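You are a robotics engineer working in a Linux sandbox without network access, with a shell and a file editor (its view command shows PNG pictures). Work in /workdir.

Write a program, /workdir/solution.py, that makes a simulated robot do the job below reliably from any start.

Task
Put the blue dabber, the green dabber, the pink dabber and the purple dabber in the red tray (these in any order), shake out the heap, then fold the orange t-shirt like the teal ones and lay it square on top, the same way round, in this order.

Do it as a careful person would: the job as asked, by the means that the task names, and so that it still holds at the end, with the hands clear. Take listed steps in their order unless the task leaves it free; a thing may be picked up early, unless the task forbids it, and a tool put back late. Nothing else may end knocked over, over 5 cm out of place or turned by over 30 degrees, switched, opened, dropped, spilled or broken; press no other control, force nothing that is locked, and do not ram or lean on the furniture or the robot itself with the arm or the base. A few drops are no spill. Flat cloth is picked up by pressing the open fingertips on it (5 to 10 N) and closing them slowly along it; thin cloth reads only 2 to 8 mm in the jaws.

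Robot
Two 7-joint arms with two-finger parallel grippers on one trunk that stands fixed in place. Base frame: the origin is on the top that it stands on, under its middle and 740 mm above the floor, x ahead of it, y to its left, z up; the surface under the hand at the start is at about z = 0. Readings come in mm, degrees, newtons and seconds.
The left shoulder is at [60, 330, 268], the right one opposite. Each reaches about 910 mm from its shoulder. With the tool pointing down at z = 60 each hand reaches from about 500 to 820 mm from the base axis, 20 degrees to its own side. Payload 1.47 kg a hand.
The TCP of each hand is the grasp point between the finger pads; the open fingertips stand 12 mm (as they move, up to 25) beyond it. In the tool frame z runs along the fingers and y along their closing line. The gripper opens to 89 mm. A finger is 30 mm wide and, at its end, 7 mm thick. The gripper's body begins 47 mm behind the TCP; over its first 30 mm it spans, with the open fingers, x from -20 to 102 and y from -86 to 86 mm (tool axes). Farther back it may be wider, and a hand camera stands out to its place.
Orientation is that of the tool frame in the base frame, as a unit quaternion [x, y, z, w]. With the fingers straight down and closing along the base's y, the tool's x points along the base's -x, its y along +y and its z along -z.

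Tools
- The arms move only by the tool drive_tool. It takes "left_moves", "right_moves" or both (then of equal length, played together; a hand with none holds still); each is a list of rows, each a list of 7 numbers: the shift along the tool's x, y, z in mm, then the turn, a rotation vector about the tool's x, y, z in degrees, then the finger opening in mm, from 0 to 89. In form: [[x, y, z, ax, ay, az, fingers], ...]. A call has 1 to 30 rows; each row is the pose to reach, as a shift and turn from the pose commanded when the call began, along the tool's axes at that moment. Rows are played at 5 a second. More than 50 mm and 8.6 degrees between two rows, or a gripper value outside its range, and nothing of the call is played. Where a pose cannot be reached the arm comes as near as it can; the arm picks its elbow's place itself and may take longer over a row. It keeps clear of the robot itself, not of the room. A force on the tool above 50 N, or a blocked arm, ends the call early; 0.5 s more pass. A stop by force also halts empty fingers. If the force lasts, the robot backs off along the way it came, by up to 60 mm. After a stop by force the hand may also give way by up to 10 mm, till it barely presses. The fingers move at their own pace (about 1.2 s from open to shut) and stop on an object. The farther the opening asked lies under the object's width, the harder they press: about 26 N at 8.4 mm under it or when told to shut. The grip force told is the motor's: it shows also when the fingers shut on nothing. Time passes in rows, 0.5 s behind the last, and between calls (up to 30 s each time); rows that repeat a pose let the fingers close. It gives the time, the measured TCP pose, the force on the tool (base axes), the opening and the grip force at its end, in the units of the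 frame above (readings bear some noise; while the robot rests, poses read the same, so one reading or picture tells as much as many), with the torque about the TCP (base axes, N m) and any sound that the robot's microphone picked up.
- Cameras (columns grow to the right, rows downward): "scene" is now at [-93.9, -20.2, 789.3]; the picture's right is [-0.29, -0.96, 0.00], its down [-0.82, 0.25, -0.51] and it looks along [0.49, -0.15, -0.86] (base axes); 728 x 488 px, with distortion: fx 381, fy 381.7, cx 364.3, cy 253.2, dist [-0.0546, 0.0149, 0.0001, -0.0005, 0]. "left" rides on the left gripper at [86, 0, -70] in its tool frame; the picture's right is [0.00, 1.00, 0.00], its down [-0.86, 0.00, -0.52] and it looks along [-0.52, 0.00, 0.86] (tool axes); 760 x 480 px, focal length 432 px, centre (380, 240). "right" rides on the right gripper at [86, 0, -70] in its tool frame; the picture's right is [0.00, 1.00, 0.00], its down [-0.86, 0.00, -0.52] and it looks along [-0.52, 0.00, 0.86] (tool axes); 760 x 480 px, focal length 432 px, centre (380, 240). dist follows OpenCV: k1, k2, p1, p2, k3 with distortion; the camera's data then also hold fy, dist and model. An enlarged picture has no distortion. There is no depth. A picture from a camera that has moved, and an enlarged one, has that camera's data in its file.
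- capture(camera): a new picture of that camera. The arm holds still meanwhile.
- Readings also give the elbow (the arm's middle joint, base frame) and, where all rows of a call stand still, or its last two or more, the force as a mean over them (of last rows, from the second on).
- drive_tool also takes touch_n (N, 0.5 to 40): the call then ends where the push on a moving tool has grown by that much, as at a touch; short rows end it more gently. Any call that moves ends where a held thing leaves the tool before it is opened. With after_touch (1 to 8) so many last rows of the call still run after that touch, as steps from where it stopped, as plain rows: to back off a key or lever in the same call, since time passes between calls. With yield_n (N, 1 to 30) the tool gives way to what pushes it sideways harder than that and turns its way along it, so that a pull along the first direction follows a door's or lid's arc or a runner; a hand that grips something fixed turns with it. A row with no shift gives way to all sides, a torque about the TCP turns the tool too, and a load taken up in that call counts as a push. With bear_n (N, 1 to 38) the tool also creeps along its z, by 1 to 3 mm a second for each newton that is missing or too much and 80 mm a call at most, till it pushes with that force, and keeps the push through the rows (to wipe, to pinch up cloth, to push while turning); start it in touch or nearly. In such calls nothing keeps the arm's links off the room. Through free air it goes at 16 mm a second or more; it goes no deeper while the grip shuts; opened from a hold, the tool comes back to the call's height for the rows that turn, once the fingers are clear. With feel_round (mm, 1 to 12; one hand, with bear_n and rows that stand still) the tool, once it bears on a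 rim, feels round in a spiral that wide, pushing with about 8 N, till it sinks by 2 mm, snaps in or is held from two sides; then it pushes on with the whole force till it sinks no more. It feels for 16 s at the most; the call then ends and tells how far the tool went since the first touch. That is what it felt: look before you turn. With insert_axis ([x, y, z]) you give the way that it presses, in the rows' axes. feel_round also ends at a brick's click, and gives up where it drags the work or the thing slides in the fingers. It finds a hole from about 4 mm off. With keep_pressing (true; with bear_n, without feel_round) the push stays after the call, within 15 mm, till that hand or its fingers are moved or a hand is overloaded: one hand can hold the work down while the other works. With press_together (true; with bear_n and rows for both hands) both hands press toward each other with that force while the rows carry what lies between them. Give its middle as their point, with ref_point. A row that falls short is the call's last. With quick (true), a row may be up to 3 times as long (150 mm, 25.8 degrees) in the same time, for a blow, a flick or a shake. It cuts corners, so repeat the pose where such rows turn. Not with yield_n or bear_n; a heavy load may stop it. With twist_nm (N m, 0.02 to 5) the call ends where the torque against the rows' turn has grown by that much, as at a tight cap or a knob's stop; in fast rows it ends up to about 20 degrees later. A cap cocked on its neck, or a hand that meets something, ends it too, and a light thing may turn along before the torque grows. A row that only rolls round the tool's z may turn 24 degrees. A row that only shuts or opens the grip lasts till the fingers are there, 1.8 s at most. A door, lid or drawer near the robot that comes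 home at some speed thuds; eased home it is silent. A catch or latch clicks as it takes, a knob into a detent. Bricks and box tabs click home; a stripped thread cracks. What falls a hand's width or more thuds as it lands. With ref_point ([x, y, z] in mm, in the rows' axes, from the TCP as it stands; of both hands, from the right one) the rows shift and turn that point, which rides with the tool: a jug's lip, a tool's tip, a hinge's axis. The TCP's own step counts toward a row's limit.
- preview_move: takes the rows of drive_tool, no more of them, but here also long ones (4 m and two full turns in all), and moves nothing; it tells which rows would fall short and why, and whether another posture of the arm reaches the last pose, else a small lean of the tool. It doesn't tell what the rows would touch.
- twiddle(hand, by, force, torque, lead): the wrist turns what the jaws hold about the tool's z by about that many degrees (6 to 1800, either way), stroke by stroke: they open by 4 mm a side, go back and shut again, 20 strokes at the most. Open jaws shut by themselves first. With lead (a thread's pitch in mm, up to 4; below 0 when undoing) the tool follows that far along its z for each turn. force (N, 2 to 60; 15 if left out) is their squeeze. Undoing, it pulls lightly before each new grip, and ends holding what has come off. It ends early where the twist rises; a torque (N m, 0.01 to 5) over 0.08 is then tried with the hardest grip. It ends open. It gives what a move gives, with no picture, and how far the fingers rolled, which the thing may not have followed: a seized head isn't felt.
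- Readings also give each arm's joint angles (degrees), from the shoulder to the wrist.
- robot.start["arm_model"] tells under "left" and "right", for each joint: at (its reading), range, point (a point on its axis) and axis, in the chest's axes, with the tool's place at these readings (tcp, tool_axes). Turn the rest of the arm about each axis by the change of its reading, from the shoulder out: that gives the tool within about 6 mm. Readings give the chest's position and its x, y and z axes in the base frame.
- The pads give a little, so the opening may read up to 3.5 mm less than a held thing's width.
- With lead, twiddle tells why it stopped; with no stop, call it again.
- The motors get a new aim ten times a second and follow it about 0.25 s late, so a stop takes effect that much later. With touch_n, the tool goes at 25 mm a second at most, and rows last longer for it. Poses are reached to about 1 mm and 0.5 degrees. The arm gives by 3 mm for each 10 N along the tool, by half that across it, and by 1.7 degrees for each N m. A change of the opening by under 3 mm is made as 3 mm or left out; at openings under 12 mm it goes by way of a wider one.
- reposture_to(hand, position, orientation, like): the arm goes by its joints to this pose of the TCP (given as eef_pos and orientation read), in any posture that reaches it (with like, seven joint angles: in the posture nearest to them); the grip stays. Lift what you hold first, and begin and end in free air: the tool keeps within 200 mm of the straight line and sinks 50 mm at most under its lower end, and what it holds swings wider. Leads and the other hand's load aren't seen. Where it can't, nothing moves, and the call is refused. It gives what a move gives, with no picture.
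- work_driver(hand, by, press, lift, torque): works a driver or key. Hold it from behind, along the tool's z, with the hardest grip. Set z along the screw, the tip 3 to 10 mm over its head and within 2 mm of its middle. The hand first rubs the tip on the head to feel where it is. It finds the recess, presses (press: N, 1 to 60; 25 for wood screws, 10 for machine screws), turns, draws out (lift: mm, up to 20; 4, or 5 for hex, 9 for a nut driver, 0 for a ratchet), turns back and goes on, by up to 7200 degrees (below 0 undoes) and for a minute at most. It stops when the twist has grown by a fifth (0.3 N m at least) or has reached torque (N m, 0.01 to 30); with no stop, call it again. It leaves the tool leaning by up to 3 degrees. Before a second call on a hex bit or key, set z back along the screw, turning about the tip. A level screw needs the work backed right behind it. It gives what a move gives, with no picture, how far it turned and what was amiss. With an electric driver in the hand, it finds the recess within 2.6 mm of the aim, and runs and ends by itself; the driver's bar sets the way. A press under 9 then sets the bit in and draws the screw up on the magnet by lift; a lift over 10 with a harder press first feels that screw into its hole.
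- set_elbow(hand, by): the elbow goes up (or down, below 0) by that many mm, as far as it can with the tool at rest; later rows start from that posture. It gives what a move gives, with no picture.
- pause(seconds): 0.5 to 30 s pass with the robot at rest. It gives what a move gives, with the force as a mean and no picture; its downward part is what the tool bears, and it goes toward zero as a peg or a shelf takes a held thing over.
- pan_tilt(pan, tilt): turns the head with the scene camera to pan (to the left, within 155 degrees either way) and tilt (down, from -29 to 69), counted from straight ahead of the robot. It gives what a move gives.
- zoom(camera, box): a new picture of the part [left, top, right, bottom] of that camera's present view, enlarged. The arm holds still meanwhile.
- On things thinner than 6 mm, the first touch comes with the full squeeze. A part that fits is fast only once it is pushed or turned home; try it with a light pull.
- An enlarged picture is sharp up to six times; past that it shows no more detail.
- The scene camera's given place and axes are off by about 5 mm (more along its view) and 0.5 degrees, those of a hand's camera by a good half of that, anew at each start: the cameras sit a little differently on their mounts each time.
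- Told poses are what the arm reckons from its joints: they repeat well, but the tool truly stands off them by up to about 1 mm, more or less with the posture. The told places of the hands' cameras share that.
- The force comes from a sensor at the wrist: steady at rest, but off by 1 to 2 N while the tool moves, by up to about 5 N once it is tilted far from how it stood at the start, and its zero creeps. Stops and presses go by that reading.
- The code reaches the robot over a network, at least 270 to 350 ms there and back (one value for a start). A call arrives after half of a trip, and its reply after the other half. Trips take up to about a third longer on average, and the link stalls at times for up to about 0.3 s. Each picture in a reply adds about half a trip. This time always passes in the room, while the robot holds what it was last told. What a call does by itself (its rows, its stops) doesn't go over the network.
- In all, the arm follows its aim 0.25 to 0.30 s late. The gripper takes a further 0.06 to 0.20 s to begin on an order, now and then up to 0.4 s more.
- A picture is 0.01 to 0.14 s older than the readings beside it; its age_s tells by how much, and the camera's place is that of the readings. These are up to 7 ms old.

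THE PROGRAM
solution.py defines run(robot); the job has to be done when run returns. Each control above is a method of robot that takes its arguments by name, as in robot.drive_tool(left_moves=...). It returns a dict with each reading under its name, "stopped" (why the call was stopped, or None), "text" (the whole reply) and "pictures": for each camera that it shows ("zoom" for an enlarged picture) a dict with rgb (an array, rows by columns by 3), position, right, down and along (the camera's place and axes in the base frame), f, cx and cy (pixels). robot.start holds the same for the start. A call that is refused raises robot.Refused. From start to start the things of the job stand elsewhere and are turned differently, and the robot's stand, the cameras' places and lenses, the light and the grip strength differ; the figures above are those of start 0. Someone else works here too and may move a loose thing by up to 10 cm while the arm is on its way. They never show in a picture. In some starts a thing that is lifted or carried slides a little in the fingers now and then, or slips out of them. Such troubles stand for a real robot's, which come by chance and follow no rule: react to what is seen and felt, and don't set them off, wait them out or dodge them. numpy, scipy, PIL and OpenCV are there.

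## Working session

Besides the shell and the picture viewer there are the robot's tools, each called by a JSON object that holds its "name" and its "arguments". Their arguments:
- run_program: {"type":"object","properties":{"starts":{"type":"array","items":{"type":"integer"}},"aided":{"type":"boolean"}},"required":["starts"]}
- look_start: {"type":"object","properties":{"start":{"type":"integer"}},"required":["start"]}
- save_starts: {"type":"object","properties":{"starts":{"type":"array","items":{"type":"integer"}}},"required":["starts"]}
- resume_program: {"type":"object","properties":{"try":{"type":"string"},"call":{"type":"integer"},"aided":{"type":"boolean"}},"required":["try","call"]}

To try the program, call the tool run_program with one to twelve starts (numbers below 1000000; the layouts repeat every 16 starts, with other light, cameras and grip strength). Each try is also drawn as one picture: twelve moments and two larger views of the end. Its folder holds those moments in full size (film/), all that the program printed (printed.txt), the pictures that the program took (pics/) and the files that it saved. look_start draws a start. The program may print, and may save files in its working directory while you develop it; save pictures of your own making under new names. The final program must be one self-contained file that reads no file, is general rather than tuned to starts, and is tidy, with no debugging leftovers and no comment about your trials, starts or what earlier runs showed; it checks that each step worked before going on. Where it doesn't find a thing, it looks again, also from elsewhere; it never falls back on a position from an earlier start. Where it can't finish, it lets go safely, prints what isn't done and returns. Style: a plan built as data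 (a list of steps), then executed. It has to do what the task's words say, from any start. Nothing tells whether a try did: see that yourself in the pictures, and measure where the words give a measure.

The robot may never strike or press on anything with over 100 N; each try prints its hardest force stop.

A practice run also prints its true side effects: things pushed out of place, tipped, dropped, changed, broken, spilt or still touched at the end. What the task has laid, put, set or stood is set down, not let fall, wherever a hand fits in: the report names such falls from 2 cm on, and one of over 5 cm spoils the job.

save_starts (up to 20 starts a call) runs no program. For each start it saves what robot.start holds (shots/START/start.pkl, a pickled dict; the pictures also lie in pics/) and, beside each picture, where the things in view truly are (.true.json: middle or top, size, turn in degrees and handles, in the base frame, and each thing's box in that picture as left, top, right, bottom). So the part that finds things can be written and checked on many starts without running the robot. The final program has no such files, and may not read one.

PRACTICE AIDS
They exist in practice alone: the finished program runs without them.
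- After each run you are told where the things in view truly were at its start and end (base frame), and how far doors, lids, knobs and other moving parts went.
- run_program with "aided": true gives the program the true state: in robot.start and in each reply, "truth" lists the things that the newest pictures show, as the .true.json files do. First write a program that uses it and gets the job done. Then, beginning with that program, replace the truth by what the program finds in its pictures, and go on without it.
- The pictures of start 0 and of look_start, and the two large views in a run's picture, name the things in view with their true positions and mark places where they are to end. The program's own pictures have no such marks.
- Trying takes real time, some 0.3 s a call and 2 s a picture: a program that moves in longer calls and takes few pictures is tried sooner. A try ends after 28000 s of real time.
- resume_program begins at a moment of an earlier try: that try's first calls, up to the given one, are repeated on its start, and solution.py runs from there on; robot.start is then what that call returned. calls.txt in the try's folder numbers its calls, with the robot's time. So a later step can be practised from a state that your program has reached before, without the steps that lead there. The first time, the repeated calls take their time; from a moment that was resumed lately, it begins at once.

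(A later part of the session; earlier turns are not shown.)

```bash
cd /workdir; cat runs/038_start163/log.txt | cut -c1-260 | head -150
```

```text
    STEP look round
#1 repos reposture t=4/3 |r [434,-381,295] w88.9 F[0,-1,0] e[51,-327] j2,-8 
#2 repos reposture t=7/5 |l [434,381,295] w88.9 F[0,0,0] e[50,329] j-0,-8 
#3 pan_t face t=9/6 
    STEP calibrate the scene camera
#6 drive calibrate_scene_camera t=12/11 |l [280,130,170] w0.0 F[0,0,0] e[-72,334] j29,27 |r [280,-130,170] w0.0 F[0,0,0] e[-71,-334] j28,27 
    truth [[331, -35, 2], [395, -30, 2], [446, -134, 1], [348, 41, 1]] neck [494.0, -54.0, 2.0] open 0.2 top 116.0 mid [405.0, -37.0, 33.0] corners [[500, -90], [402, 54], [300, 26], [391, -144]]
#9 drive calibrate_scene_camera t=15/15 |l [508,130,170] w0.0 F[0,0,0] e[150,309] j26,28 |r [508,-130,170] w0.0 F[0,-1,0] e[150,-309] j26,27 
    calibration [-0.3 -0.7 -1. -4.3 1.2 -1.8 0.3 -5. ] [ 0.1 0.4 0.2 -0.4 -0.1 0.3 -0.3 -0.4] [ 0.1 -0.4 0.4 0.4 0.2 -1.2]
#12 repos reposture t=19/20 |l [431,379,295] w0.0 F[0,0,0] e[8,322] j0,-8 
#13 repos reposture t=20/22 |r [430,-380,295] w0.0 F[0,0,0] e[7,-321] j1,-8 
    STEP put the blue dabber in the red tray
    tray [ 301.2 -336.2 17. ]
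    dabber blue [(np.float64(0.9), Dabber(xy=array([ 570.8, -487.1]), lying=None))]
#17 repos reposture t=24/29 |r [577,-489,134] w0.0 F[0,-1,0] e[244,-385] j-1,-0 
    dabber blue [(np.float64(0.96), Dabber(xy=array([ 571.9, -491. ]), lying=None))]
#19 drive pick_dabber t=26/32 |r [578,-493,134] w45.7 F[0,-1,0] e[245,-386] j-1,-0 
#20 drive pick_dabber t=28/33 |r [578,-493,87] w45.7 F[0,-1,0] e[257,-390] j-1,-0 
#21 drive pick_dabber t=30/35 |r [577,-493,57] w45.7 F[0,-1,0] e[266,-392] j-1,-0 
#22 drive pick_dabber t=32/36 |r [577,-493,57] w22.3 F[0,-1,0] e[266,-392] j-1,-0 
#23 drive stow_dabber t=35/39 |r [268,-310,129] w22.3 F[0,-1,0] e[-52,-315] j9,-4 
    tray [ 303.8 -339.7 17. ]
#25 drive stow_dabber t=37/42 |r [267,-310,77] w22.3 F[-1,-1,0] e[-21,-316] j10,-4 
#26 drive stow_dabber t=40/45 |r [268,-310,58] w22.3 F[-1,-1,1] e[3,-317] j10,-4  touch
#27 drive stow_dabber t=41/46 |r [268,-309,58] w40.0 F[0,-1,0] e[0,-317] j10,-4 
#28 drive stow_dabber t=43/48 |r [269,-310,144] w40.0 F[0,-1,0] e[-54,-316] j8,-4 
    STEP put the green dabber in the red tray
#29 repos reposture t=45/50 |r [430,-381,296] w40.0 F[0,0,0] e[9,-320] j1,-8 
    tray [ 301. -336.3 17. ]
    dabber green [(np.float64(0.86), Dabber(xy=array([ 607.2, -416.4]), lying=None))]
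#32 repos reposture t=48/55 |r [614,-417,134] w40.0 F[0,0,0] e[264,-364] j1,0 
    dabber green [(np.float64(0.95), Dabber(xy=array([ 606.8, -419.5]), lying=None))]
#34 drive pick_dabber t=50/58 |r [612,-421,134] w46.1 F[0,0,0] e[263,-364] j0,0 
#35 drive pick_dabber t=51/59 |r [613,-421,86] w46.1 F[0,-1,0] e[275,-366] j0,0 
#36 drive pick_dabber t=54/60 |r [613,-421,57] w46.1 F[0,-1,0] e[283,-368] j0,0 
#37 drive pick_dabber t=55/62 |r [613,-421,57] w21.6 F[0,-1,0] e[283,-368] j0,0 
#38 drive stow_dabber t=59/65 |r [288,-380,130] w21.6 F[0,-1,0] e[-29,-315] j-2,0 
    tray [ 303.6 -339.5 17. ]
#40 drive stow_dabber t=60/68 |r [289,-380,77] w21.6 F[0,0,0] e[13,-323] j-2,1 
#41 drive stow_dabber t=63/72 |r [289,-381,58] w21.6 F[0,-1,1] e[31,-326] j-2,0  touch
#42 drive stow_dabber t=65/73 |r [289,-381,58] w39.2 F[0,-1,0] e[33,-327] j-2,1 
#43 drive stow_dabber t=67/74 |r [289,-380,144] w39.2 F[0,-1,0] e[-37,-313] j-2,1 
    STEP put the pink dabber in the red tray
#44 repos reposture t=68/76 |r [430,-380,296] w39.2 F[0,0,0] e[7,-325] j-1,-8 
    tray [ 301.3 -335.9 17. ]
    dabber pink [(np.float64(0.89), Dabber(xy=array([ 505.5, -453.6]), lying=None))]
#47 repos reposture t=71/80 |r [512,-456,134] w39.2 F[0,-1,0] e[190,-365] j-1,-0 
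    dabber pink [(np.float64(0.9), Dabber(xy=array([ 507. , -458.3]), lying=None))]
#49 drive pick_dabber t=74/83 |r [513,-460,134] w46.4 F[0,0,0] e[190,-366] j-1,-0 
#50 drive pick_dabber t=75/84 |r [513,-460,86] w46.4 F[0,-1,1] e[209,-371] j-1,-0 
#51 drive pick_dabber t=77/86 |r [513,-460,57] w46.4 F[0,-1,0] e[222,-374] j-1,-0 
#52 drive pick_dabber t=79/89 |r [513,-460,57] w22.3 F[0,-1,0] e[222,-374] j-1,-0 
#53 drive stow_dabber t=82/94 |r [325,-292,129] w22.3 F[0,-1,0] e[9,-320] j10,-3 
    tray [ 301.8 -340.2 17. ]
#55 drive stow_dabber t=84/97 |r [326,-292,77] w22.3 F[0,0,0] e[47,-320] j10,-2 
#56 drive stow_dabber t=86/99 |r [325,-291,57] w22.3 F[0,-1,1] e[66,-320] j11,-2  touch
#57 drive stow_dabber t=88/100 |r [326,-292,57] w40.7 F[0,-1,0] e[67,-321] j11,-2 
#58 drive stow_dabber t=90/102 |r [326,-293,144] w40.7 F[0,0,0] e[-2,-320] j9,-3 
    STEP put the purple dabber in the red tray
#59 repos reposture t=91/103 |r [431,-380,296] w40.7 F[0,0,0] e[8,-322] j1,-8 
    tray [ 300.9 -336.3 17. ]
    dabber purple [(np.float64(0.87), Dabber(xy=array([ 541.9, -383.1]), lying=None))]
#62 repos reposture t=94/108 |r [548,-384,134] w40.7 F[0,0,0] e[210,-349] j1,0 
    dabber purple [(np.float64(0.95), Dabber(xy=array([ 542. , -387.3]), lying=None))]
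#64 drive pick_dabber t=97/111 |r [547,-388,134] w45.7 F[-1,-1,0] e[210,-350] j1,0 
#65 drive pick_dabber t=98/112 |r [548,-388,86] w45.7 F[0,-1,0] e[228,-352] j1,0 
#66 drive pick_dabber t=100/113 |r [548,-388,57] w45.7 F[0,-1,0] e[240,-353] j1,0 
#67 drive pick_dabber t=102/115 |r [548,-388,57] w22.0 F[0,0,0] e[240,-353] j1,0 
#68 drive stow_dabber t=104/118 |r [346,-362,128] w22.0 F[0,0,0] e[32,-326] j1,-0 
    tray [ 300. -341.3 17. ]
#70 drive stow_dabber t=106/121 |r [346,-363,77] w22.0 F[0,-1,0] e[70,-331] j1,-0 
#71 drive stow_dabber t=109/124 |r [347,-363,57] w22.0 F[0,0,1] e[88,-333] j1,0  touch
#72 drive stow_dabber t=111/125 |r [346,-363,58] w39.6 F[0,-1,0] e[85,-332] j1,-0 
#73 drive stow_dabber t=112/126 |r [345,-363,145] w39.6 F[0,0,0] e[18,-324] j1,-1 
    STEP see that all dabbers are in the tray
#74 repos reposture t=114/129 |r [431,-380,296] w39.6 F[0,0,0] e[8,-325] j-1,-8 
    tray [ 300.7 -335.9 17. ]
    dabber blue [(np.float64(0.69), Dabber(xy=array([ 263. , -309.5]), lying=None))]
    dabber green [(np.float64(0.69), Dabber(xy=array([ 287. , -378.2]), lying=None))]
    dabber pink [(np.float64(0.83), Dabber(xy=array([ 318.6, -289. ]), lying=None))]
    dabber pink [(np.float64(0.27), Dabber(xy=array([ 333.6, -351.5]), lying=None))]
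    dabber pink [(np.float64(0.09), Dabber(xy=array([ 359.3, -368.4]), lying=None))]
    dabber pink [(np.float64(0.07), Dabber(xy=array([ 253.7, -301.3]), lying=None))]
    dabber purple [(np.float64(0.75), Dabber(xy=array([ 345.1, -361.6]), lying=None))]
    dabber purple [(np.float64(0.16), Dabber(xy=array([ 248.4, -295.2]), lying=None))]
    dabber purple [(np.float64(0.07), Dabber(xy=array([ 271.6, -307.5]), lying=None))]
    dabber purple [(np.float64(0.07), Dabber(xy=array([ 279.3, -294.7]), lying=None))]
    STEP shake out the heap and lay the shirt flat
    tray [ 300.6 -335.8 17. ]
    palette Box(origin=array([ 558.1, -435.9]), heading=np.float64(-26.25), size=array([139.4, 158.8]), height=0.0)
    pile [478.2 353.5] -21.429409790039017 42.82538971275552
    lift 1 None
#82 repos reposture t=122/143 |l [348,51,175] w0.0 F[0,0,0] e[62,324] j3,-106 
#83 repos reposture t=124/146 |r [455,-135,175] w39.6 F[0,0,0] e[99,-310] j4,-4 
    fresh 0
#85 drive pinch t=128/150 |l [348,51,89] w43.9 F[0,0,0] e[99,292] j4,-105 |r [456,-134,90] w43.6 F[0,0,0] e[141,-293] j4,-4 
#86 drive pinch t=132/167 |l [348,51,34] w43.9 F[0,0,0] e[133,264] j4,-104 |r [455,-134,34] w43.2 F[0,0,0] e[173,-275] j1,-4 
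#87 drive pinch t=134/200 |l [358,33,30] w4.3 F[-2,1,9] e[145,252] j4,-104 |r [447,-117,27] w3.2 F[1,-2,5] e[176,-268] j1,-0 
#88 drive carry t=138/244 |l [368,75,466] w4.0 F[0,0,-1] e[65,326] j0,-140 |r [366,-96,467] w2.9 F[0,0,-1] e[47,-327] j10,35 
#89 drive carry t=144/302 |l [368,203,466] w4.0 F[0,-3,-1] e[14,371] j-8,-154 |r [368,-224,466] w3.2 F[0,3,0] e[-1,-354] j-1,19  touch
    span 427.35019662305376
#90 drive carry t=147/323 |l [368,194,470] w4.0 F[0,-1,-1] e[18,367] j-7,-153 |r [368,-214,470] w2.9 F[0,1,0] e[3,-350] j1,20 
    print 581 [[316.0, 198.0], [44.0, 244.0], [8.0, 214.0], [0.0, -178.0], [20.0, -208.0], [298.0, -94.0]]
    place (np.float64(0.0), Frame(origin=array([368., -10.]), heading=270))
#92 drive carry t=149/350 |l [249,140,470] w4.0 F[0,0,0] e[-44,378] j9,-103 |r [488,-161,471] w2.9 F[0,0,0] e[128,-303] j-1,-17 
#93 repos reposture t=151/360 |l [248,140,470] w4.0 F[0,0,-1] e[-18,408] j0,-96 
#94 drive carry t=152/375 |l [195,73,470] w4.0 F[1,0,0] e[-27,386] j13,-62 |r [540,-95,470] w2.9 F[0,0,-1] e[180,-273] j3,-38 
#95 repos reposture t=154/388 |l [195,73,470] w4.0 F[0,0,-1] e[13,413] j1,-54 
#96 drive carry t=155/405 |l [176,-10,470] w4.0 F[0,0,-1] e[31,354] j11,-22 |r [556,-14,470] w2.9 F[0,0,0] e[185,-257] j8,-56 
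#97 drive carry t=157/422 |l [175,-93,430] w4.0 F[0,0,-1] e[40,337] j15,-18 |r [560,-101,428] w2.9 F[0,0,0] e[201,-271] j6,-64 left hand out of reach, approached as far as the arm can: row 3 (row 3: the arm would meet the other arm; short by 4.0 mm and 1.0 deg
    SETBACK a hand fell short of its pose
#98 drive set_down t=158/430 |l [175,-93,430] w4.0 F[0,0,0] e[40,337] j15,-18 |r [561,-101,428] w2.9 F[0,0,0] e[206,-269] j6,-64 
#99 drive set_down t=165/490 |l [248,179,156] w4.0 F[0,0,0] e[26,457] j-25,-127 |r [249,-199,158] w2.9 F[1,0,0] e[-46,-371] j9,30 
#100 drive set_down t=167/508 |l [216,182,49] w4.0 F[0,0,0] e[21,441] j-25,-121 |r [218,-202,52] w2.9 F[0,0,0] e[-47,-379] j13,31 
#101 drive open_hands t=169/524 |l [216,182,49] w29.9 F[0,0,0] e[21,441] j-25,-121 |r [218,-202,52] w29.9 F[0,0,0] e[-47,-379] j13,31 
#102 drive park t=170/534 |l [222,179,145] w29.9 F[0,0,0] e[27,456] j-23,-125 |r [223,-198,146] w29.9 F[0,0,0] e[-49,-372] j12,32 
#103 repos reposture t=174/538 |l [430,380,295] w29.9 F[0,0,0] e[8,324] j-1,-8 
#104 repos reposture t=176/540 |r [430,-378,295] w29.9 F[0,0,0] e[7,-323] j-0,-8 
    STEP shake out the heap and lay the shirt flat
    truth [[330, 174, 2], [355, -109, 1], [231, -215, 2], [203, 201, 21]] neck [256.0, 5.0, 6.0] open 0.45 top 40.0 mid [242.0, 26.0, 12.0] corners [[374, -112], [343, 176], [162, 200], [230, -218]]
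    tray [ 300.7 -335.9 17. ]
    palette Box(origin=array([ 557.9, -436.2]), heading=np.float64(-26.5), size=array([139.6, 158.8]), height=0.0)
    pile [478.4 353.7] -21.460812377929642 42.84679475108929
    lift 2 4.464789555575464
#111 repos reposture t=184/552 |l [311,188,175] w29.9 F[0,0,0] e[-34,387] j-1,-159 
#112 repos reposture t=186/554 |r [252,-208,173] w29.9 F[0,0,0] e[-32,-390] j-1,42 
    fresh 0
#114 drive pinch t=189/558 |l [311,188,89] w43.9 F[0,0,0] e[11,362] j-2,-159 |r [249,-210,89] w43.9 F[0,-1,0] e[-32,-388] j-0,41 
#115 drive pinch t=192/571 |l [311,188,34] w43.9 F[0,0,0] e[67,328] j-2,-159 |r [247,-212,34] w43.9 F[0,0,0] e[-1,-368] j0,41 
#116 drive pinch t=195/603 |l [309,169,30] w3.2 F[0,3,7] e[77,319] j-0,-156 |r [250,-192,28] w3.6 F[0,-2,6] e[23,-353] j2,44 
#117 drive carry t=199/635 |l [368,171,467] w3.2 F[0,0,-1] e[24,356] j-4,-152 |r [369,-193,467] w3.6 F[0,0,0] e[16,-364] j-6,26 
#118 drive carry t=202/667 |l [368,237,467] w3.2 F[0,-3,0] e[4,371] j-9,-159 |r [369,-258,467] w3.6 F[0,3,0] e[-1,-379] j-12,19  touch
    span 494.60106358428527
#119 drive carry t=204/685 |l [368,227,559] w3.2 F[1,-2,0] e[55,342] j-9,-159 |r [368,-247,560] w3.6 F[0,1,0] e[52,-346] j-11,18 
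    FAULT shake left
#120 drive carry t=207/713 |l [368,227,559] w35.3 F[0,0,0] e[55,342] j-9,-159 
#121 drive carry t=209/727 |l [368,227,560] w0.0 F[0,0,0] e[55,342] j-9,-159 
#122 drive carry t=211/739 |l [368,227,470] w0.0 F[0,0,0] e[5,370] j-8,-158 |r [368,-247,470] w3.6 F[0,0,-1] e[2,-376] j-11,20 
    SETBACK the fingers do not hold the cloth
#123 drive set_down t=212/745 |l [368,227,470] w0.0 F[0,0,0] e[5,370] j-8,-158 |r [368,-247,470] w3.6 F[0,0,-1] e[2,-376] j-11,20 
#124 repos reposture t=216/769 |l [430,380,295] w0.0 F[0,0,0] e[6,325] j-1,-7 
#125 drive set_down t=222/813 |r [217,-10,51] w3.6 F[-1,0,0] e[80,-286] j18,63 
#126 drive open_hands t=224/830 |l [430,380,295] w29.9 F[0,0,0] e[6,325] j-1,-7 |r [217,-10,51] w30.2 F[0,0,0] e[80,-286] j18,63 
#127 drive park t=226/839 |r [217,-10,145] w30.2 F[0,0,0] e[26,-343] j17,58 
#128 repos reposture t=228/844 |r [430,-380,296] w30.2 F[0,0,0] e[7,-324] j-1,-8 
    STEP shake out the heap and lay the shirt flat
    truth [[439, -20, 2], [366, 34, 1], [200, -21, 16], [538, 26, 1]] neck [372.0, -53.0, 2.0] open 0.33 top 46.0 mid [402.0, 13.0, 15.0] corners [[529, -59], [587, 91], [189, 32], [199, -28]]
    tray [ 301.6 -335.9 17. ]
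    palette Box(origin=array([ 558. , -435.9]), heading=np.float64(-25.75), size=array([139.5, 158.7]), height=0.0)
    pile [478.4 353.7] -21.467724609374955 42.84647014413548
```

```bash
cd /workdir; cat src/1_base.py src/2_arms.py
```

```text
"""Put four dabbers in the red tray, shake out the orange t-shirt, fold it and lay it on the teal pile.

Lengths are in mm, angles in degrees, places in the base frame. A heading is an angle about the vertical,
counted from straight ahead. The job is the list PLAN at the end of the file; run() works through it.
"""
from contextlib import suppress
from dataclasses import dataclass, replace
from itertools import combinations, product
from typing import Callable

import cv2
import numpy as np
from scipy import ndimage
from scipy.optimize import least_squares
from scipy.spatial.transform import Rotation

HANDS = ("left", "right")
SIDE = {"left": 1, "right": -1}


class Setback(Exception):
    """Something did not work; the step may be tried again."""


class Disorder(Setback):
    """The shirt does not lie as a step needs it, so the work has to be taken up again further back."""


def unit(heading):
    return np.array([np.cos(np.radians(heading)), np.sin(np.radians(heading))])


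def heading_of(vector):
    return float(np.degrees(np.arctan2(vector[1], vector[0])))


def wrap(angle):
    return (angle + 180.0) % 360.0 - 180.0


def norm(vector):
    return float(np.linalg.norm(vector))


def at_height(points, z):
    points = np.asarray(points, float)
    return np.concatenate([points, np.full(points.shape[:-1] + (1,), float(z))], -1)


@dataclass
class Frame:
    """A place on the table with its own axes: along its heading, and across to the left."""
    origin: np.ndarray
    heading: float

    def axes(self):
        return np.array([unit(self.heading), unit(self.heading + 90)])

    def world(self, local):
        return self.origin + np.asarray(local, float) @ self.axes()

    def local(self, world):
        return (np.asarray(world, float) - self.origin) @ self.axes().T


@dataclass
class Box(Frame):
    """A rectangle round its origin; size is its length along the heading and its width."""
    size: np.ndarray
    height: float = 0.0

    def corners(self, margin=0.0):
        return self.world(np.array([[1, 1], [-1, 1], [-1, -1], [1, -1]]) * (self.size / 2 + margin))

    def distance(self, points):
        """How far points lie outside it; below 0 inside."""
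        over = np.abs(self.local(points)) - self.size / 2
        return np.linalg.norm(np.maximum(over, 0), axis=-1) + np.minimum(over.max(-1), 0)


# ---------------------------------------------------------------------------------------------- arms

SHOULDER = {hand: np.array([60.0, 330.0 * side]) for hand, side in SIDE.items()}
SHOULDER_Z = 268.0
REST = {hand: np.array([430.0, 380.0 * side]) for hand, side in SIDE.items()}
REST_Z = 270.0
UPPER_ARM, FOREARM = 297.7, 351.2
WRIST_OFFSET, WRIST_TO_TIP = 76.0, 272.0
TIP = 25.0              # the nearly shut fingertips stand this far beyond the TCP
FINGER_WIDTH, FINGER_THICKNESS = 30.0, 7.0
ELBOW_ROOM = 130.0      # kept between an elbow joint and a wall
HOVER = 120.0           # fingertips at this height clear all that stands on the table
FINGERS_DOWN = Rotation.from_quat([0, 1, 0, 0])


@dataclass
class Pose:
    """A hand, told by its fingertips. With yaw 180 the fingers close along y and the camera is on the far side.

    lean tips the fingers away from the shoulder; left out, it is the least that the arm needs there.
    tilt tips them further, by so many degrees toward x and y.
    """
    xy: np.ndarray
    z: float
    yaw: float
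    opening: float = 0.0
    lean: float = None
    tilt: tuple = (0.0, 0.0)


def bearing(hand, xy):
    return heading_of(np.asarray(xy[:2]) - SHOULDER[hand])


def roll(hand, xy, yaw):
    """How far the wrist is rolled from the middle of its range."""
    return yaw - 180.0 - bearing(hand, xy)


def easiest_half_turns(hand, stations):
    """The half turns to add to the yaws of these (xy, yaw) so that the wrist rolls least."""
    return min((-360, -180, 0, 180, 360), key=lambda add: max(abs(roll(hand, xy, yaw + add)) for xy, yaw in stations))


def arm_triangle(hand, tip, lean):
    """For an arm in its upright plane: the wrist's reach and distance, and the upper arm's elevation (radians)."""
    lean = np.radians(lean)
    reach = norm(tip[:2] - SHOULDER[hand]) - WRIST_TO_TIP * np.sin(lean) - WRIST_OFFSET * np.cos(lean)
    rise = tip[2] - SHOULDER_Z + WRIST_TO_TIP * np.cos(lean) - WRIST_OFFSET * np.sin(lean)
    distance = np.hypot(reach, rise)
    cosine = (UPPER_ARM ** 2 + distance ** 2 - FOREARM ** 2) / (2 * UPPER_ARM * distance)
    return reach, distance, np.arctan2(rise, reach) + np.arccos(np.clip(cosine, -1, 1))


def tool_pose(state):
    """The TCP and its rotation for a state [tip x, y, z, yaw, lean toward x, lean toward y, opening]."""
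    turn = (Rotation.from_rotvec([state[5], -state[4], 0], degrees=True)
            * Rotation.from_euler("z", state[3], degrees=True) * FINGERS_DOWN)
    return state[:3] - turn.apply([0, 0, TIP]), turn


class Arms:
    """Moves the hands through poses, leaning them so that the arms reach and the elbows stay off the walls."""

    def __init__(self, robot):
        self.robot = robot
        self.reading = robot.start
        self.back_wall = min(self.reading[hand + "_elbow"][0] for hand in HANDS) - ELBOW_ROOM
        self.side_wall = SHOULDER["left"][1] + 2 * ELBOW_ROOM
        self.aim = {hand: self.measured(hand, self.width(hand)) for hand in HANDS}

    def width(self, hand):
        return self.reading[hand + "_gripper_width"]

    def tip(self, hand):
        return self.aim[hand][:3].copy()

    def pose(self, hand, **changes):
        state = self.aim[hand]
        return Pose(**{"xy": state[:2].copy(), "z": state[2], "yaw": state[3], "opening": state[6], **changes})

    def measured(self, hand, opening):
        turn = Rotation.from_quat(self.reading[hand + "_orientation"])
        fingers = turn.apply([0, 0, 1])
        tip = np.array(self.reading[hand + "_eef_pos"]) + TIP * fingers
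        lean = unit(heading_of(fingers)) * np.degrees(np.arctan2(norm(fingers[:2]), -fingers[2]))
        upright = Rotation.from_rotvec([-lean[1], lean[0], 0], degrees=True) * turn
        rolled = wrap(roll(hand, tip, heading_of(upright.apply([0, 1, 0])) - 90))
        return np.array([*tip, rolled + 180 + bearing(hand, tip), *lean, opening])

    def least_lean(self, hand, tip):
        leans = np.arange(-45, 65, 0.25)
        reach, distance, elevation = arm_triangle(hand, tip, leans)
        behind = -1.1 * UPPER_ARM * np.cos(elevation)       # in any direction, for the arm swings its elbow freely
        room = min(SHOULDER[hand][0] - self.back_wall, self.side_wall - SHOULDER[hand][1]) - ELBOW_ROOM
        excess = [distance - 622, 146 - distance, 120 - reach, behind - room]
        crowded = max(290 - norm(tip[:2] - SHOULDER[hand] * [1, -1]), 0) * np.clip((tip[2] - 130) / 130, 0, 1)
        wished = min(0.3 * crowded, 30)                     # keeps the wrist off the other upper arm
        return leans[np.argmin(10 * np.maximum(excess, 0).sum(0) + np.abs(leans - wished))]

    def lean_vector(self, hand, tip, lean=None):
        return unit(bearing(hand, tip)) * (self.least_lean(hand, tip) if lean is None else lean)

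    def state(self, hand, pose):
        """The state for a pose, raised if a corner of the leaning fingers would touch the table."""
        tip = at_height(pose.xy, pose.z)
        state = np.array([*tip, pose.yaw, *self.lean_vector(hand, tip, pose.lean) + pose.tilt, pose.opening])
        droop = np.abs(tool_pose(state)[1].as_matrix()[2, :2]) @ [FINGER_WIDTH / 2, pose.opening / 2 + FINGER_THICKNESS]
        state[2] = max(pose.z, droop + 2)
        return state

    def between(self, hand, first, last, count):
        """count states from first to last; on the way the lean follows what the arm needs."""
        states = np.linspace(first, last, count + 1)
        needed = np.array([self.lean_vector(hand, state[:3]) for state in states])
        states[:, 4:6] += needed - np.linspace(needed[0], needed[-1], count + 1)
        return states

    def leg(self, start, goal, shift, turn):
        """Rows for all hands from one waypoint to the next, none longer than shift and turn."""
        count = 1
        while True:
            states = {hand: self.between(hand, start[hand], goal[hand], count) for hand in goal}
            longest = 0.0
            for rows in states.values():
                tools = [tool_pose(state) for state in rows]
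                for (p, r), (q, s) in zip(tools, tools[1:]):
                    longest = max(longest, norm(q - p) / shift, np.degrees((r.inv() * s).magnitude()) / turn)
            if longest <= 1.001 or count >= 60:
                return {hand: list(rows[1:]) for hand, rows in states.items()}
            count = max(count + 1, int(count * longest))

    def move(self, *waypoints, shift=45.0, within=25.0, **options):
        """Drives through waypoints ({hand: Pose}) in rows of at most shift, and has to end within that of the last.

        Tells whether a touch ended it.
        """
        quick = shift > 50
        now = {hand: self.aim[hand] for hand in HANDS if any(hand in way for way in waypoints)}
        rows = {hand: [] for hand in now}
        for way in waypoints:
            goal = {hand: self.state(hand, way[hand]) if hand in way else now[hand] for hand in now}
            for hand, states in self.leg(now, goal, shift, 20.0 if quick else 8.0).items():
                rows[hand] += states
            now = goal
        if quick:
            options["quick"] = True
        count = len(next(iter(rows.values())))
        return any(self.play({hand: states[i:i + 30] for hand, states in rows.items()}, within, options)
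                   for i in range(0, count, 30))

    def play(self, rows, within, options):
        moves = {}
        for hand, states in rows.items():
            origin, turn = tool_pose(self.aim[hand])
            moves[hand + "_moves"] = [
                np.r_[turn.inv().apply(p - origin), (turn.inv() * r).as_rotvec(degrees=True), state[6]].tolist()
                for state, (p, r) in zip(states, map(tool_pose, states))]
        self.reading = self.robot.drive_tool(**moves, **options)
        stopped = self.reading["stopped"]
        off = 0.0
        for hand, states in rows.items():
            measured = self.measured(hand, states[-1][6])
            miss = norm(measured[:3] - states[-1][:3])
            cut_short = stopped or (miss > 7 and norm(self.reading[hand + "_contact_force"]) < 8)
            self.aim[hand] = measured if cut_short or "bear_n" in options else states[-1]
            off = max(off, miss)
        touched = bool(stopped) and "touch_n" in options and "as much as was asked" in stopped
        if not touched and (stopped or (off > within and "bear_n" not in options)):
            raise Setback(stopped or "a hand fell short of its pose")
        return touched

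    def raise_elbows(self):
        """An elbow that has drifted aside in a swing would drift on toward the walls."""
        for hand in HANDS:
            drift, (x, y, _) = abs(self.reading[hand + "_joint angles"][2]), self.reading[hand + "_elbow"]
            if drift > 6 and min(x - self.back_wall, self.side_wall - y) < ELBOW_ROOM + 40:
                self.reposture(hand, self.pose(hand))
            elif drift > 18:
                self.reading = self.robot.set_elbow(hand=hand, by=200)

    def reposture(self, hand, pose):
        """Goes by the joints and arrives with the elbow upright. Tells whether there was a way."""
        state = self.state(hand, pose)
        lean = state[4:6] @ unit(bearing(hand, state))
        _, distance, elevation = arm_triangle(hand, state[:3], lean)
        cosine = (UPPER_ARM ** 2 + FOREARM ** 2 - distance ** 2) / (2 * UPPER_ARM * FOREARM)
        shoulder = 79.8 - np.degrees(elevation)
        elbow = 202.9 - np.degrees(np.arccos(np.clip(cosine, -1, 1)))
        like = [-SIDE[hand] * bearing(hand, state), shoulder, 0, elbow, 0, 180 - shoulder - elbow - lean,
                SIDE[hand] * roll(hand, state, pose.yaw)]
        position, turn = tool_pose(state)
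        try:
            self.reading = self.robot.reposture_to(hand=hand, position=position.tolist(),
                                                   orientation=turn.as_quat().tolist(), like=[float(q) for q in like])
        except self.robot.Refused:
            return False
        state[6] = self.aim[hand][6]
        self.aim[hand] = self.measured(hand, state[6]) if self.reading["stopped"] else state
        if self.reading["stopped"]:
            raise Setback(self.reading["stopped"])
        return True

    def travel(self, hand, pose):
        """Goes through free air. Where it is too tight for a way by the joints, the two ends are driven straight."""
        def eased(xy, distance):
            return xy + (REST[hand] - xy) * distance / max(norm(REST[hand] - xy), distance)

        if self.reposture(hand, pose):
            return
        for distance in (35, 70, 105):
            self.move({hand: self.pose(hand, xy=eased(self.tip(hand)[:2], 35))})
            if self.reposture(hand, replace(pose, xy=eased(np.asarray(pose.xy), distance))):
                self.move({hand: replace(pose, opening=self.aim[hand][6])})
                return
        raise Setback(f"the {hand} arm finds no way")

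    def park(self, hands=HANDS):
        """Lifts the hands clear and takes them out of the scene camera's view."""
        low = {hand: self.pose(hand, z=HOVER) for hand in hands if self.tip(hand)[2] < HOVER - 10}
        if low:
            self.move(low)
        rest = {hand: Pose(REST[hand], REST_Z, 180) for hand in sorted(hands, key=lambda hand: -self.tip(hand)[0])
                if norm(self.tip(hand) - at_height(REST[hand], REST_Z)) > 5}
        hemmed_in = [hand for hand in rest if not self.reposture(hand, rest[hand])]
        for hand in reversed(hemmed_in):
            try:
                self.travel(hand, rest[hand])
            except Setback:
                self.move({hand: replace(rest[hand], opening=self.aim[hand][6])})
```

```bash
cd /workdir; cat src/7_shake.py
```

```text
# --------------------------------------------------------------------------------------- shaking out

MOST_LIFTS = 50
NARROWEST_SPAN = 110.0
SPREAD_AREA = 55000         # a shirt that covers fewer square mm is still a heap
HEM_BITE, HEM_INSET = 20.0, 22.0
HALF_SHIRT = np.array([      # its outline from the hem up: along, across, room wanted
    (0, 158, 25), (50, 158, 35), (100, 158, 22), (140, 158, 22), (180, 158, 22), (220, 158, 22), (255, 165, 22),
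    (255, 200, 25), (295, 218, 25), (332, 235, 35), (360, 195, 20), (400, 140, 20), (SHIRT_LENGTH, 55, 20)])
FLAT_SHIRT = np.vstack([HALF_SHIRT, HALF_SHIRT * [1, -1, 1]])


class Pair:
    """Both hands holding the shirt side by side; the left hand is to the left of the heading.

    With jaws 0 they close along the line between the hands, with 90 across it.
    """

    def __init__(self, arms, grips, later, jaws):
        """Also turns the grips so that the wrists roll least, here and at the later (middle, heading)."""
        left, right = (grips[hand].xy for hand in HANDS)
        self.arms = arms
        self.middle, self.heading, self.span = (left + right) / 2, wrap(heading_of(left - right) - 90), norm(left - right)
        self.turns = {}
        for hand in HANDS:
            stations = [(self.place(hand, middle, heading), heading + jaws)
                        for middle, heading in [(self.middle, self.heading), *later]]
            self.turns[hand] = jaws + easiest_half_turns(hand, stations)
            grips[hand].yaw = self.heading + self.turns[hand]

    def place(self, hand, middle, heading):
        return middle + SIDE[hand] * self.span / 2 * unit(heading + 90)

    def strain(self, middle, heading):
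        return max(abs(roll(hand, self.place(hand, middle, heading), heading + self.turns[hand])) for hand in HANDS)

    def at(self, middle, heading, z):
        return {hand: Pose(self.place(hand, middle, heading), z, heading + self.turns[hand]) for hand in HANDS}

    def carry(self, *waypoints, **options):
        self.arms.move(*waypoints, within=60, **options)
        check_hold(self.arms)

    def swing(self, first, last, before=()):
        """Goes through the waypoints before, then from one (middle, heading, z) to another, keeping the span."""
        count = 1 + int(abs(last[1] - first[1]) / 15)
        way = [self.at(*(a + (b - a) * k / count for a, b in zip(first, last))) for k in range(1, count + 1)]
        for part in np.array_split(way, (count + 2) // 3):
            self.carry(*before, *part)
            self.arms.raise_elbows()
            before = ()

    def stretch(self, middle, z, widest, force, slack):
        """Parts the hands till the cloth pulls, then eases off."""
        self.span = widest
        self.carry(self.at(middle, 0, z), touch_n=force)
        self.span = norm((self.arms.tip("left") - self.arms.tip("right"))[:2]) - slack
        note("span", self.span + slack)  #DEV

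    def shake(self, middle, z, rise):
        self.carry(*[self.at(middle, 0, z + rise * up) for up in (0, 1, 0, 1, 0, 0, 0)], shift=110)

    def release(self, heading, stroke):
        """Opens, and strokes the edge that was held out along the heading."""
        tips = {hand: self.arms.tip(hand) for hand in HANDS}

        def poses(further, rise):
            return {hand: self.arms.pose(hand, xy=tip[:2] + further * unit(heading), z=tip[2] + rise, opening=22)
                    for hand, tip in tips.items()}

        self.arms.move(*[poses(4, 0)] * 3)
        self.arms.move(poses(4 + stroke, 0), poses(8 + stroke, 60), shift=12)


class Hanging:
    """The shirt hanging from the height z: its outline as (drop, across), and which side it shows the robot."""

    def __init__(self, view, middle, z):
        drop, across = np.mgrid[0:z - 15:2, -300:301:2]
        source = view.pixels(np.stack([middle[0] + 0 * drop, middle[1] + across, z - drop], -1)).astype(np.float32)

        def upright(mask):
            sheet = cv2.remap(mask.astype(np.uint8), source[..., 0], source[..., 1], cv2.INTER_NEAREST)
            return morph(sheet, cv2.MORPH_OPEN, 1)

        parts = blobs(morph(upright(view.orange() & ~view.black()), cv2.MORPH_CLOSE, 2), 2000)
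        if not parts:
            raise Setback("the shirt does not hang from the hands")
        cloth = parts[0]
        within = (np.maximum.accumulate(cloth, 1) & np.maximum.accumulate(cloth[:, ::-1], 1)[:, ::-1]
                  & np.maximum.accumulate(cloth[::-1], 0)[::-1])
        printed = (upright(view.print_blue()) & (drop > 15) | upright(view.print_yellow()) & (drop > 70)) & within
        self.shows_front = np.count_nonzero(printed) > 70
        self.outline = cv2.convexHull(np.stack([drop[cloth], across[cloth]], -1).astype(np.float32))[:, 0]
        self.outline = cv2.approxPolyDP(self.outline, 12, True)[:, 0].astype(float)
        note("print", np.count_nonzero(printed), self.outline.tolist())  #DEV


def roomiest_place(job, shape, wish, headings):
    """A frame near the wished place in which a shape has the most room.

    shape lists (along, across, room wanted); headings gives a cost for each heading that may be used.
    """
    shape = np.asarray(shape, float)
    origins = wish + np.array(list(product(range(-60, 61, 10), range(-120, 121, 5))), float)
    options = []
    for heading, cost in headings.items():
        points = origins[:, None] + Frame(np.zeros(2), heading).world(shape[:, :2])
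        cramped = [(shape[:, 2] - clearance(job, points)) * shape[:, 2] / 30,
                   3 * (points[..., 0] - job.far_edge + 22), 2 * (85 - points[..., 0]),
                   *[2 * (185 - np.linalg.norm(points - SHOULDER[hand], axis=-1)) for hand in HANDS]]
        costs = cost + (np.maximum(cramped, 0) ** 2).sum((0, 2)) + (origins - wish) ** 2 @ [0.1, 0.03]
        options.append((costs.min(), Frame(origins[np.argmin(costs)], heading)))
    note("place", min(options, key=lambda option: option[0]))  #DEV
    return min(options, key=lambda option: option[0])[1]


def free_middle(job):
    """The middle of the lane between the things to the left and to the right."""
    lanes = np.stack(np.meshgrid(np.arange(200, job.far_edge - 50, 20), np.arange(-80, 81, 5.0)), -1)
    return np.array([max(330, job.far_edge - 290), lanes[np.argmax(clearance(job, lanes).min(1)), 0, 1]])


def lay_front_up(job, pair, hanging, middle, z, sideways):
    """Draws the hanging shirt over the table while lowering it, so that it comes to lie on its back.

    Laid sideways, it can be taken up again with the hands changed over, which turns it round.
    """
    behind, mirror = (180, -1) if hanging.shows_front else (0, 1)
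    half = min(hanging.outline[:, 0].max(), 300 if sideways else 380) / 2
    span = min(pair.span, 340)
    shape = [(along - half, side * span / 2, room) for side in (1, -1) for along, room in ((0, 55), (50, 45))]
    shape += [(min(drop - half, half), mirror * across, 35) for drop, across in hanging.outline if drop > 110]
    headings = {heading + turn + behind: cost + 4 * turn ** 2 + 3 * max(pair.strain(middle, heading + turn) - 125, 0) ** 2
                for heading, cost in (((90, 0), (-98, 2000)) if sideways else ((0, 0),)) for turn in range(-12, 13, 4)}
    place = roomiest_place(job, shape, middle, headings)
    heading = place.heading - behind

    def drawn(share, height):
        return pair.at(place.world([half * (1 - 2 * share), 0]), heading, height)

    top = max(2 * half - 5, 200)
    if sideways:
        pair.span = min(pair.span, 385)
    pair.swing((middle, 0, z), (place.origin, heading, z))
    way = [drawn(0, top + 80), drawn(0, top), drawn(0.3, 0.72 * top)]
    pair.span = span
    pair.carry(*way, drawn(0.6, 0.44 * top), drawn(0.9, 68), drawn(1, 14))
    job.let_go_at, job.tried = [job.arms.tip(hand)[:2] for hand in HANDS], []
    return place.heading + 180


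def tried_in_vain(job, grips):
    return sum(all(any(norm(grip.xy - xy) < 45 for xy in places) for grip in grips) for places in job.tried) >= 2


def corner_grip(job, cloth, corner, other):
    """A grip just inside a corner that closes along the line to the other, or None if the fingers have no room."""
    xy, opposite = (point + 32 * unit(heading_of(cloth.middle - point)) for point in (corner, other))
    grip = Grip(xy, heading_of(xy - opposite), 0, 44)
    if job.pile.distance(corner) < 0:
        inside = job.pile.size / 2 - 25
        return replace(grip, xy=job.pile.world(np.clip(job.pile.local(xy), -inside, inside)), floor=PILE_HEIGHT)
    return grip if grip.make_room(job, heading_of(cloth.middle - xy), 90) else None


def print_heading(cloth):
    """The heading from hem to collar by the print, a yellow duck on blue water, if the shirt lies open round it."""
    duck, water = (cloth.map.points(morph(colour & cloth.mask, cv2.MORPH_OPEN, 3))
                   for colour in (cloth.map.print_yellow(), cloth.map.named("blue")))
    if min(len(duck), len(water)) < 700 or len(cloth.points) < SPREAD_AREA:
        return None
    heading = heading_of(np.linalg.eigh(np.cov(water.T))[1][:, 0])
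    heading += 180 * ((duck.mean(0) - water.mean(0)) @ unit(heading) < 0)
    return heading if cloth.edge(water.mean(0), heading) > 85 else None


def corner_grips(job, cloth, to_collar):
    """Grips at the sleeves if the heading to the collar is known: hung from them, front and back fall into line.

    Otherwise at two corners far apart, one of them the one that hung lowest last time.
    """
    on_table = (clearance(job, cloth.points) > 25) & (cloth.points[:, 0] < job.far_edge - 15)
    raised = cloth.map.raised(cloth.points, PILE_HEIGHT + 10)
    free = np.vstack([cloth.points[on_table & (job.pile.distance(raised) > 45)], raised[job.pile.distance(raised) < -10]])
    if len(free) < 3000:
        raise Setback("the shirt lies on other things")
    corners = sorted(cv2.convexHull(free.astype(np.float32))[:, 0].astype(float), key=lambda corner: -corner[1])

    def merit(two):
        if to_collar is not None:
            return 0.6 * (two[0] + two[1]) @ unit(to_collar) + abs((two[0] - two[1]) @ unit(to_collar + 90))
        fresh = max(min((norm(corner - xy) for xy in job.let_go_at), default=0) for corner in two)
        return norm((two[0] - two[1]) * [0.7, 1]) + 1.5 * fresh

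    for left, right in sorted(combinations(corners, 2), key=merit, reverse=True):
        grips = [corner_grip(job, cloth, left, right), corner_grip(job, cloth, right, left)]
        if all(grips) and norm(grips[0].xy - grips[1].xy) > NARROWEST_SPAN and not tried_in_vain(job, grips):
            return grips
    raise Setback("there is no room for the fingers")


def spread_by_corners(job, cloth, corners):
    """Lifts the shirt by two corners, stretches and shakes it, and lays it down again."""
    grips = dict(zip(HANDS, corners))
    draw("corners", cloth.map, cloth.mask, dots=[grip.xy for grip in corners])  #DEV
    middle, z = free_middle(job), 445
    pair = Pair(job.arms, grips, [(middle, 0), (middle, 90)], jaws=0)
    pinch(job, cloth, grips, z=9, hover=HOVER + 30, thickness=1.5)
    pair.span = norm(grips["left"].xy - grips["right"].xy)
    lifted = ((grips["left"].xy + grips["right"].xy) / 2, pair.heading, 175)
    pair.swing(lifted, (middle, 0, z), [pair.at(*lifted)])
    pair.stretch(middle, z, 560, 3, 20)
    pair.shake(middle, z, 90)
    hanging = Hanging(job.eyes.scene(), middle, z)
    pair.release(lay_front_up(job, pair, hanging, middle, z, sideways=hanging.shows_front and pair.span < 435), 0)


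def find_hem(cloth):
    """The two ends of the straight edge that has a seam running just inside it, or None."""
    shade = np.log(cloth.map.rgb[..., 1] + 10.0)
    outline = cv2.approxPolyDP(cloth.outline.astype(np.float32), 3, True)[:, 0].astype(float)
    best, hem = 0.0, None
    for a, b in combinations(outline, 2):
        length = norm(b - a)
        if not 0.7 * SHIRT_WIDTH < length < 1.08 * SHIRT_WIDTH:
            continue
        if Frame(a, heading_of(b - a)).local(cloth.middle)[1] < 0:
            a, b = b, a
        cells = np.stack(np.meshgrid(np.arange(8, length - 8, 2), np.arange(-24, 60), indexing="ij"), -1)
        grid = Frame(a, heading_of(b - a)).world(cells)
        border = np.argmax(cloth.covers(grid), axis=1)
        level = (border > 0) & (border < 48) & (np.abs(np.gradient(ndimage.uniform_filter1d(border * 1.0, 5))) < 1)
        if level.mean() < 0.7:
            continue
        inward = np.minimum(border, 48)[:, None] + np.arange(32)
        strip = ndimage.uniform_filter(np.take_along_axis(cloth.map.sample(shade, grid), inward, 1), (7, 2))
        dip = (np.minimum(strip[:, :-8], strip[:, 8:]) - strip[:, 4:-4])[:, 4:20].max(1)
        seam = (dip > 0.05) & level
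        score = 2 * (np.count_nonzero(seam) - np.count_nonzero(~level)) + 0.2 * length
        if seam.mean() > 0.65 and score > best:
            best, hem = score, (a, b)
    return hem


def hem_grips(job, cloth):
    """A grip near either end of the hem, or None if it does not lie open with room for both hands."""
    hem = find_hem(cloth) if len(cloth.points) > SPREAD_AREA else None
    if not hem or clearance(job, hem).min() < -10:
        return None
    edge = Frame((hem[0] + hem[1]) / 2, heading_of(hem[1] - hem[0]) + 90)
    ends = []
    for side in (1, -1):
        across = side * (min(cloth.edge(edge.world([32, 0]), edge.heading + 90 * side, 4), 0.53 * SHIRT_WIDTH) - HEM_INSET)
        along = 40 + HEM_BITE - cloth.edge(edge.world([40, across]), edge.heading + 180, 6)
        ends.append(Grip(edge.world([along, across]), edge.heading + 180, 0))
        if not ends[-1].make_room(job, edge.heading - 90 * side, 50):
            return None
    return ends if norm(ends[0].xy - ends[1].xy) > 228 and not tried_in_vain(job, ends) else None


def lay_by_hem(job, cloth, ends):
    """Lifts the shirt by the hem and shakes it. Tells whether it hung the right way round to be laid on its front."""
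    inward = ends[0].outward + 180
    heading = wrap(inward + 180 * cloth.shows_print)
    heading += 180 * (abs(heading) > 112)
    grips = dict(zip(HANDS, sorted(ends, key=lambda grip: -grip.xy @ unit(heading + 90))))
    draw("hem", cloth.map, cloth.mask, dots=[grip.xy for grip in grips.values()])  #DEV

    wish = [np.clip(job.far_edge - SHIRT_LENGTH - 35, 140, 190), 0]
    place = roomiest_place(job, FLAT_SHIRT, wish, {turn: 3 * turn ** 2 for turn in range(-15, 16, 3)})
    middle, z = free_middle(job), 525
    near, far = place.world([HEM_BITE, 0]), place.world([SHIRT_LENGTH, 0])
    pair = Pair(job.arms, grips, [(middle, 0), (near, place.heading)], jaws=90)
    note("heading", pair.heading, pair.span)  #DEV
    pinch(job, cloth, grips, z=7)
    pair.span -= 8
    lifted = (middle, pair.heading, z)
    pair.swing(lifted, (middle, 0, z), [pair.at(pair.middle + 40 * unit(inward), pair.heading, 125), pair.at(*lifted)])
    pair.stretch(middle, z, SHIRT_WIDTH - 16, 2, 16)
    pair.shake(middle, z, 55)
    hanging = Hanging(job.eyes.scene(), middle, z)
    if hanging.shows_front:
        pair.carry(pair.at(far, place.heading, z - 20), pair.at(far, place.heading, 375), pair.at(near, place.heading, 11))
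        pair.release(place.heading + 180, 40)
        job.heading, job.tried = place.heading, []
    else:
        pair.release(lay_front_up(job, pair, hanging, middle, z, sideways=True), 25)
    return hanging.shows_front


def flat_shirt(cloth, heading, folded=(), tolerance=28):
    """The frame (middle of the hem, heading to the collar) of the shirt, if it lies flat on its front.

    folded names the sides (1 left, -1 right) that should be folded in. Gives None if it does not lie like that.
    """
    reach = np.array([(STRIP_WIDTH if side in folded else SHIRT_WIDTH) / 2 for side in (1, -1)])
    if len(cloth.points) < 0.8 * SHIRT_LENGTH * reach.sum() or cloth.shows_print:
        return None
    frame, stations = Frame(cloth.middle, heading), np.arange(50, 400 if len(folded) == 2 else 240, 20)
    for _ in range(3):
        hem = [cloth.edge(frame.world([60, across]), frame.heading + 180) for across in reach * [0.65, -0.65]]
        frame = Frame(frame.world([60 - np.mean(hem), 0]), frame.heading)
        left, right = (ndimage.median_filter([cloth.edge(frame.world([along, 0]), frame.heading + turn, 2)
                                              for along in stations], 5) for turn in (90, -90))
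        slope, offset = np.polyfit(stations, (left - reach[0] - right + reach[1]) / 2, 1)
        frame = Frame(frame.world([0, offset]), frame.heading + np.degrees(np.arctan(slope)))
    shoulders = [(across, drop) for across, drop in ((-105, 32), (-55, 6), (0, 14), (55, 6), (105, 32))
                 if -reach[1] < across < reach[0]]
    top = [100 + cloth.edge(frame.world([100, across]), frame.heading) - SHIRT_LENGTH + drop for across, drop in shoulders]
    beyond = [np.percentile(side * frame.local(cloth.points)[:, 1], 99.9) - STRIP_WIDTH / 2 for side in folded]
    note("flat?", frame.origin, round(frame.heading, 1), "hem", round(hem[0] - hem[1]), "widths", (left + right)[::3], "top", np.array(top), "beyond", np.array(beyond))  #DEV
    misfit = np.abs([*(left + right - reach.sum()), hem[0] - hem[1], *top]).max()
    return frame if misfit < tolerance and max(beyond, default=0) < 17 and abs(frame.heading) < 25 else None


def collar_across(cloth, shirt):
    local = shirt.local(cloth.points)
    return np.percentile(local[local[:, 0] > local[:, 0].max() - 26, 1], [1, 99]).mean()


def lies_open(cloth, heading):
    """Flat on its front, with both sleeves out and the collar between them."""
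    shirt = flat_shirt(cloth, heading, tolerance=20)
    if not shirt:
        return False
    sleeves = [np.count_nonzero(side * shirt.local(cloth.points)[:, 1] > SHIRT_WIDTH / 2) for side in (1, -1)]
    note("sleeves", sleeves, "collar", round(collar_across(cloth, shirt)))  #DEV
    return min(sleeves) > 1300 and abs(collar_across(cloth, shirt)) < 27


def shake_out(job):
    """Shakes the shirt out, whatever its state, till it lies open: by its corners till the hem shows, then by that."""
    laid = by_sleeves = False
    job.let_go_at = []
    while True:
        survey_things(job)
        cloth = see_shirt(job)
        if laid and lies_open(cloth, job.heading):
            return
        if job.lifts == MOST_LIFTS:
            draw("last", cloth.map, cloth.mask)  #DEV
            raise Disorder("the shirt does not come to lie flat")
        if laid:
            hem, to_collar = None, job.heading
        else:
            hem, to_collar = hem_grips(job, cloth), None if by_sleeves else print_heading(cloth)
        grips = hem or corner_grips(job, cloth, to_collar)
        job.lifts += 1
        job.tried.append([grip.xy for grip in grips])
        note("lift", job.lifts, "hem" if hem else to_collar)  #DEV
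        if hem:
            laid, by_sleeves = lay_by_hem(job, cloth, grips), False
        else:
            spread_by_corners(job, cloth, grips)
            laid, by_sleeves = False, to_collar is not None
```

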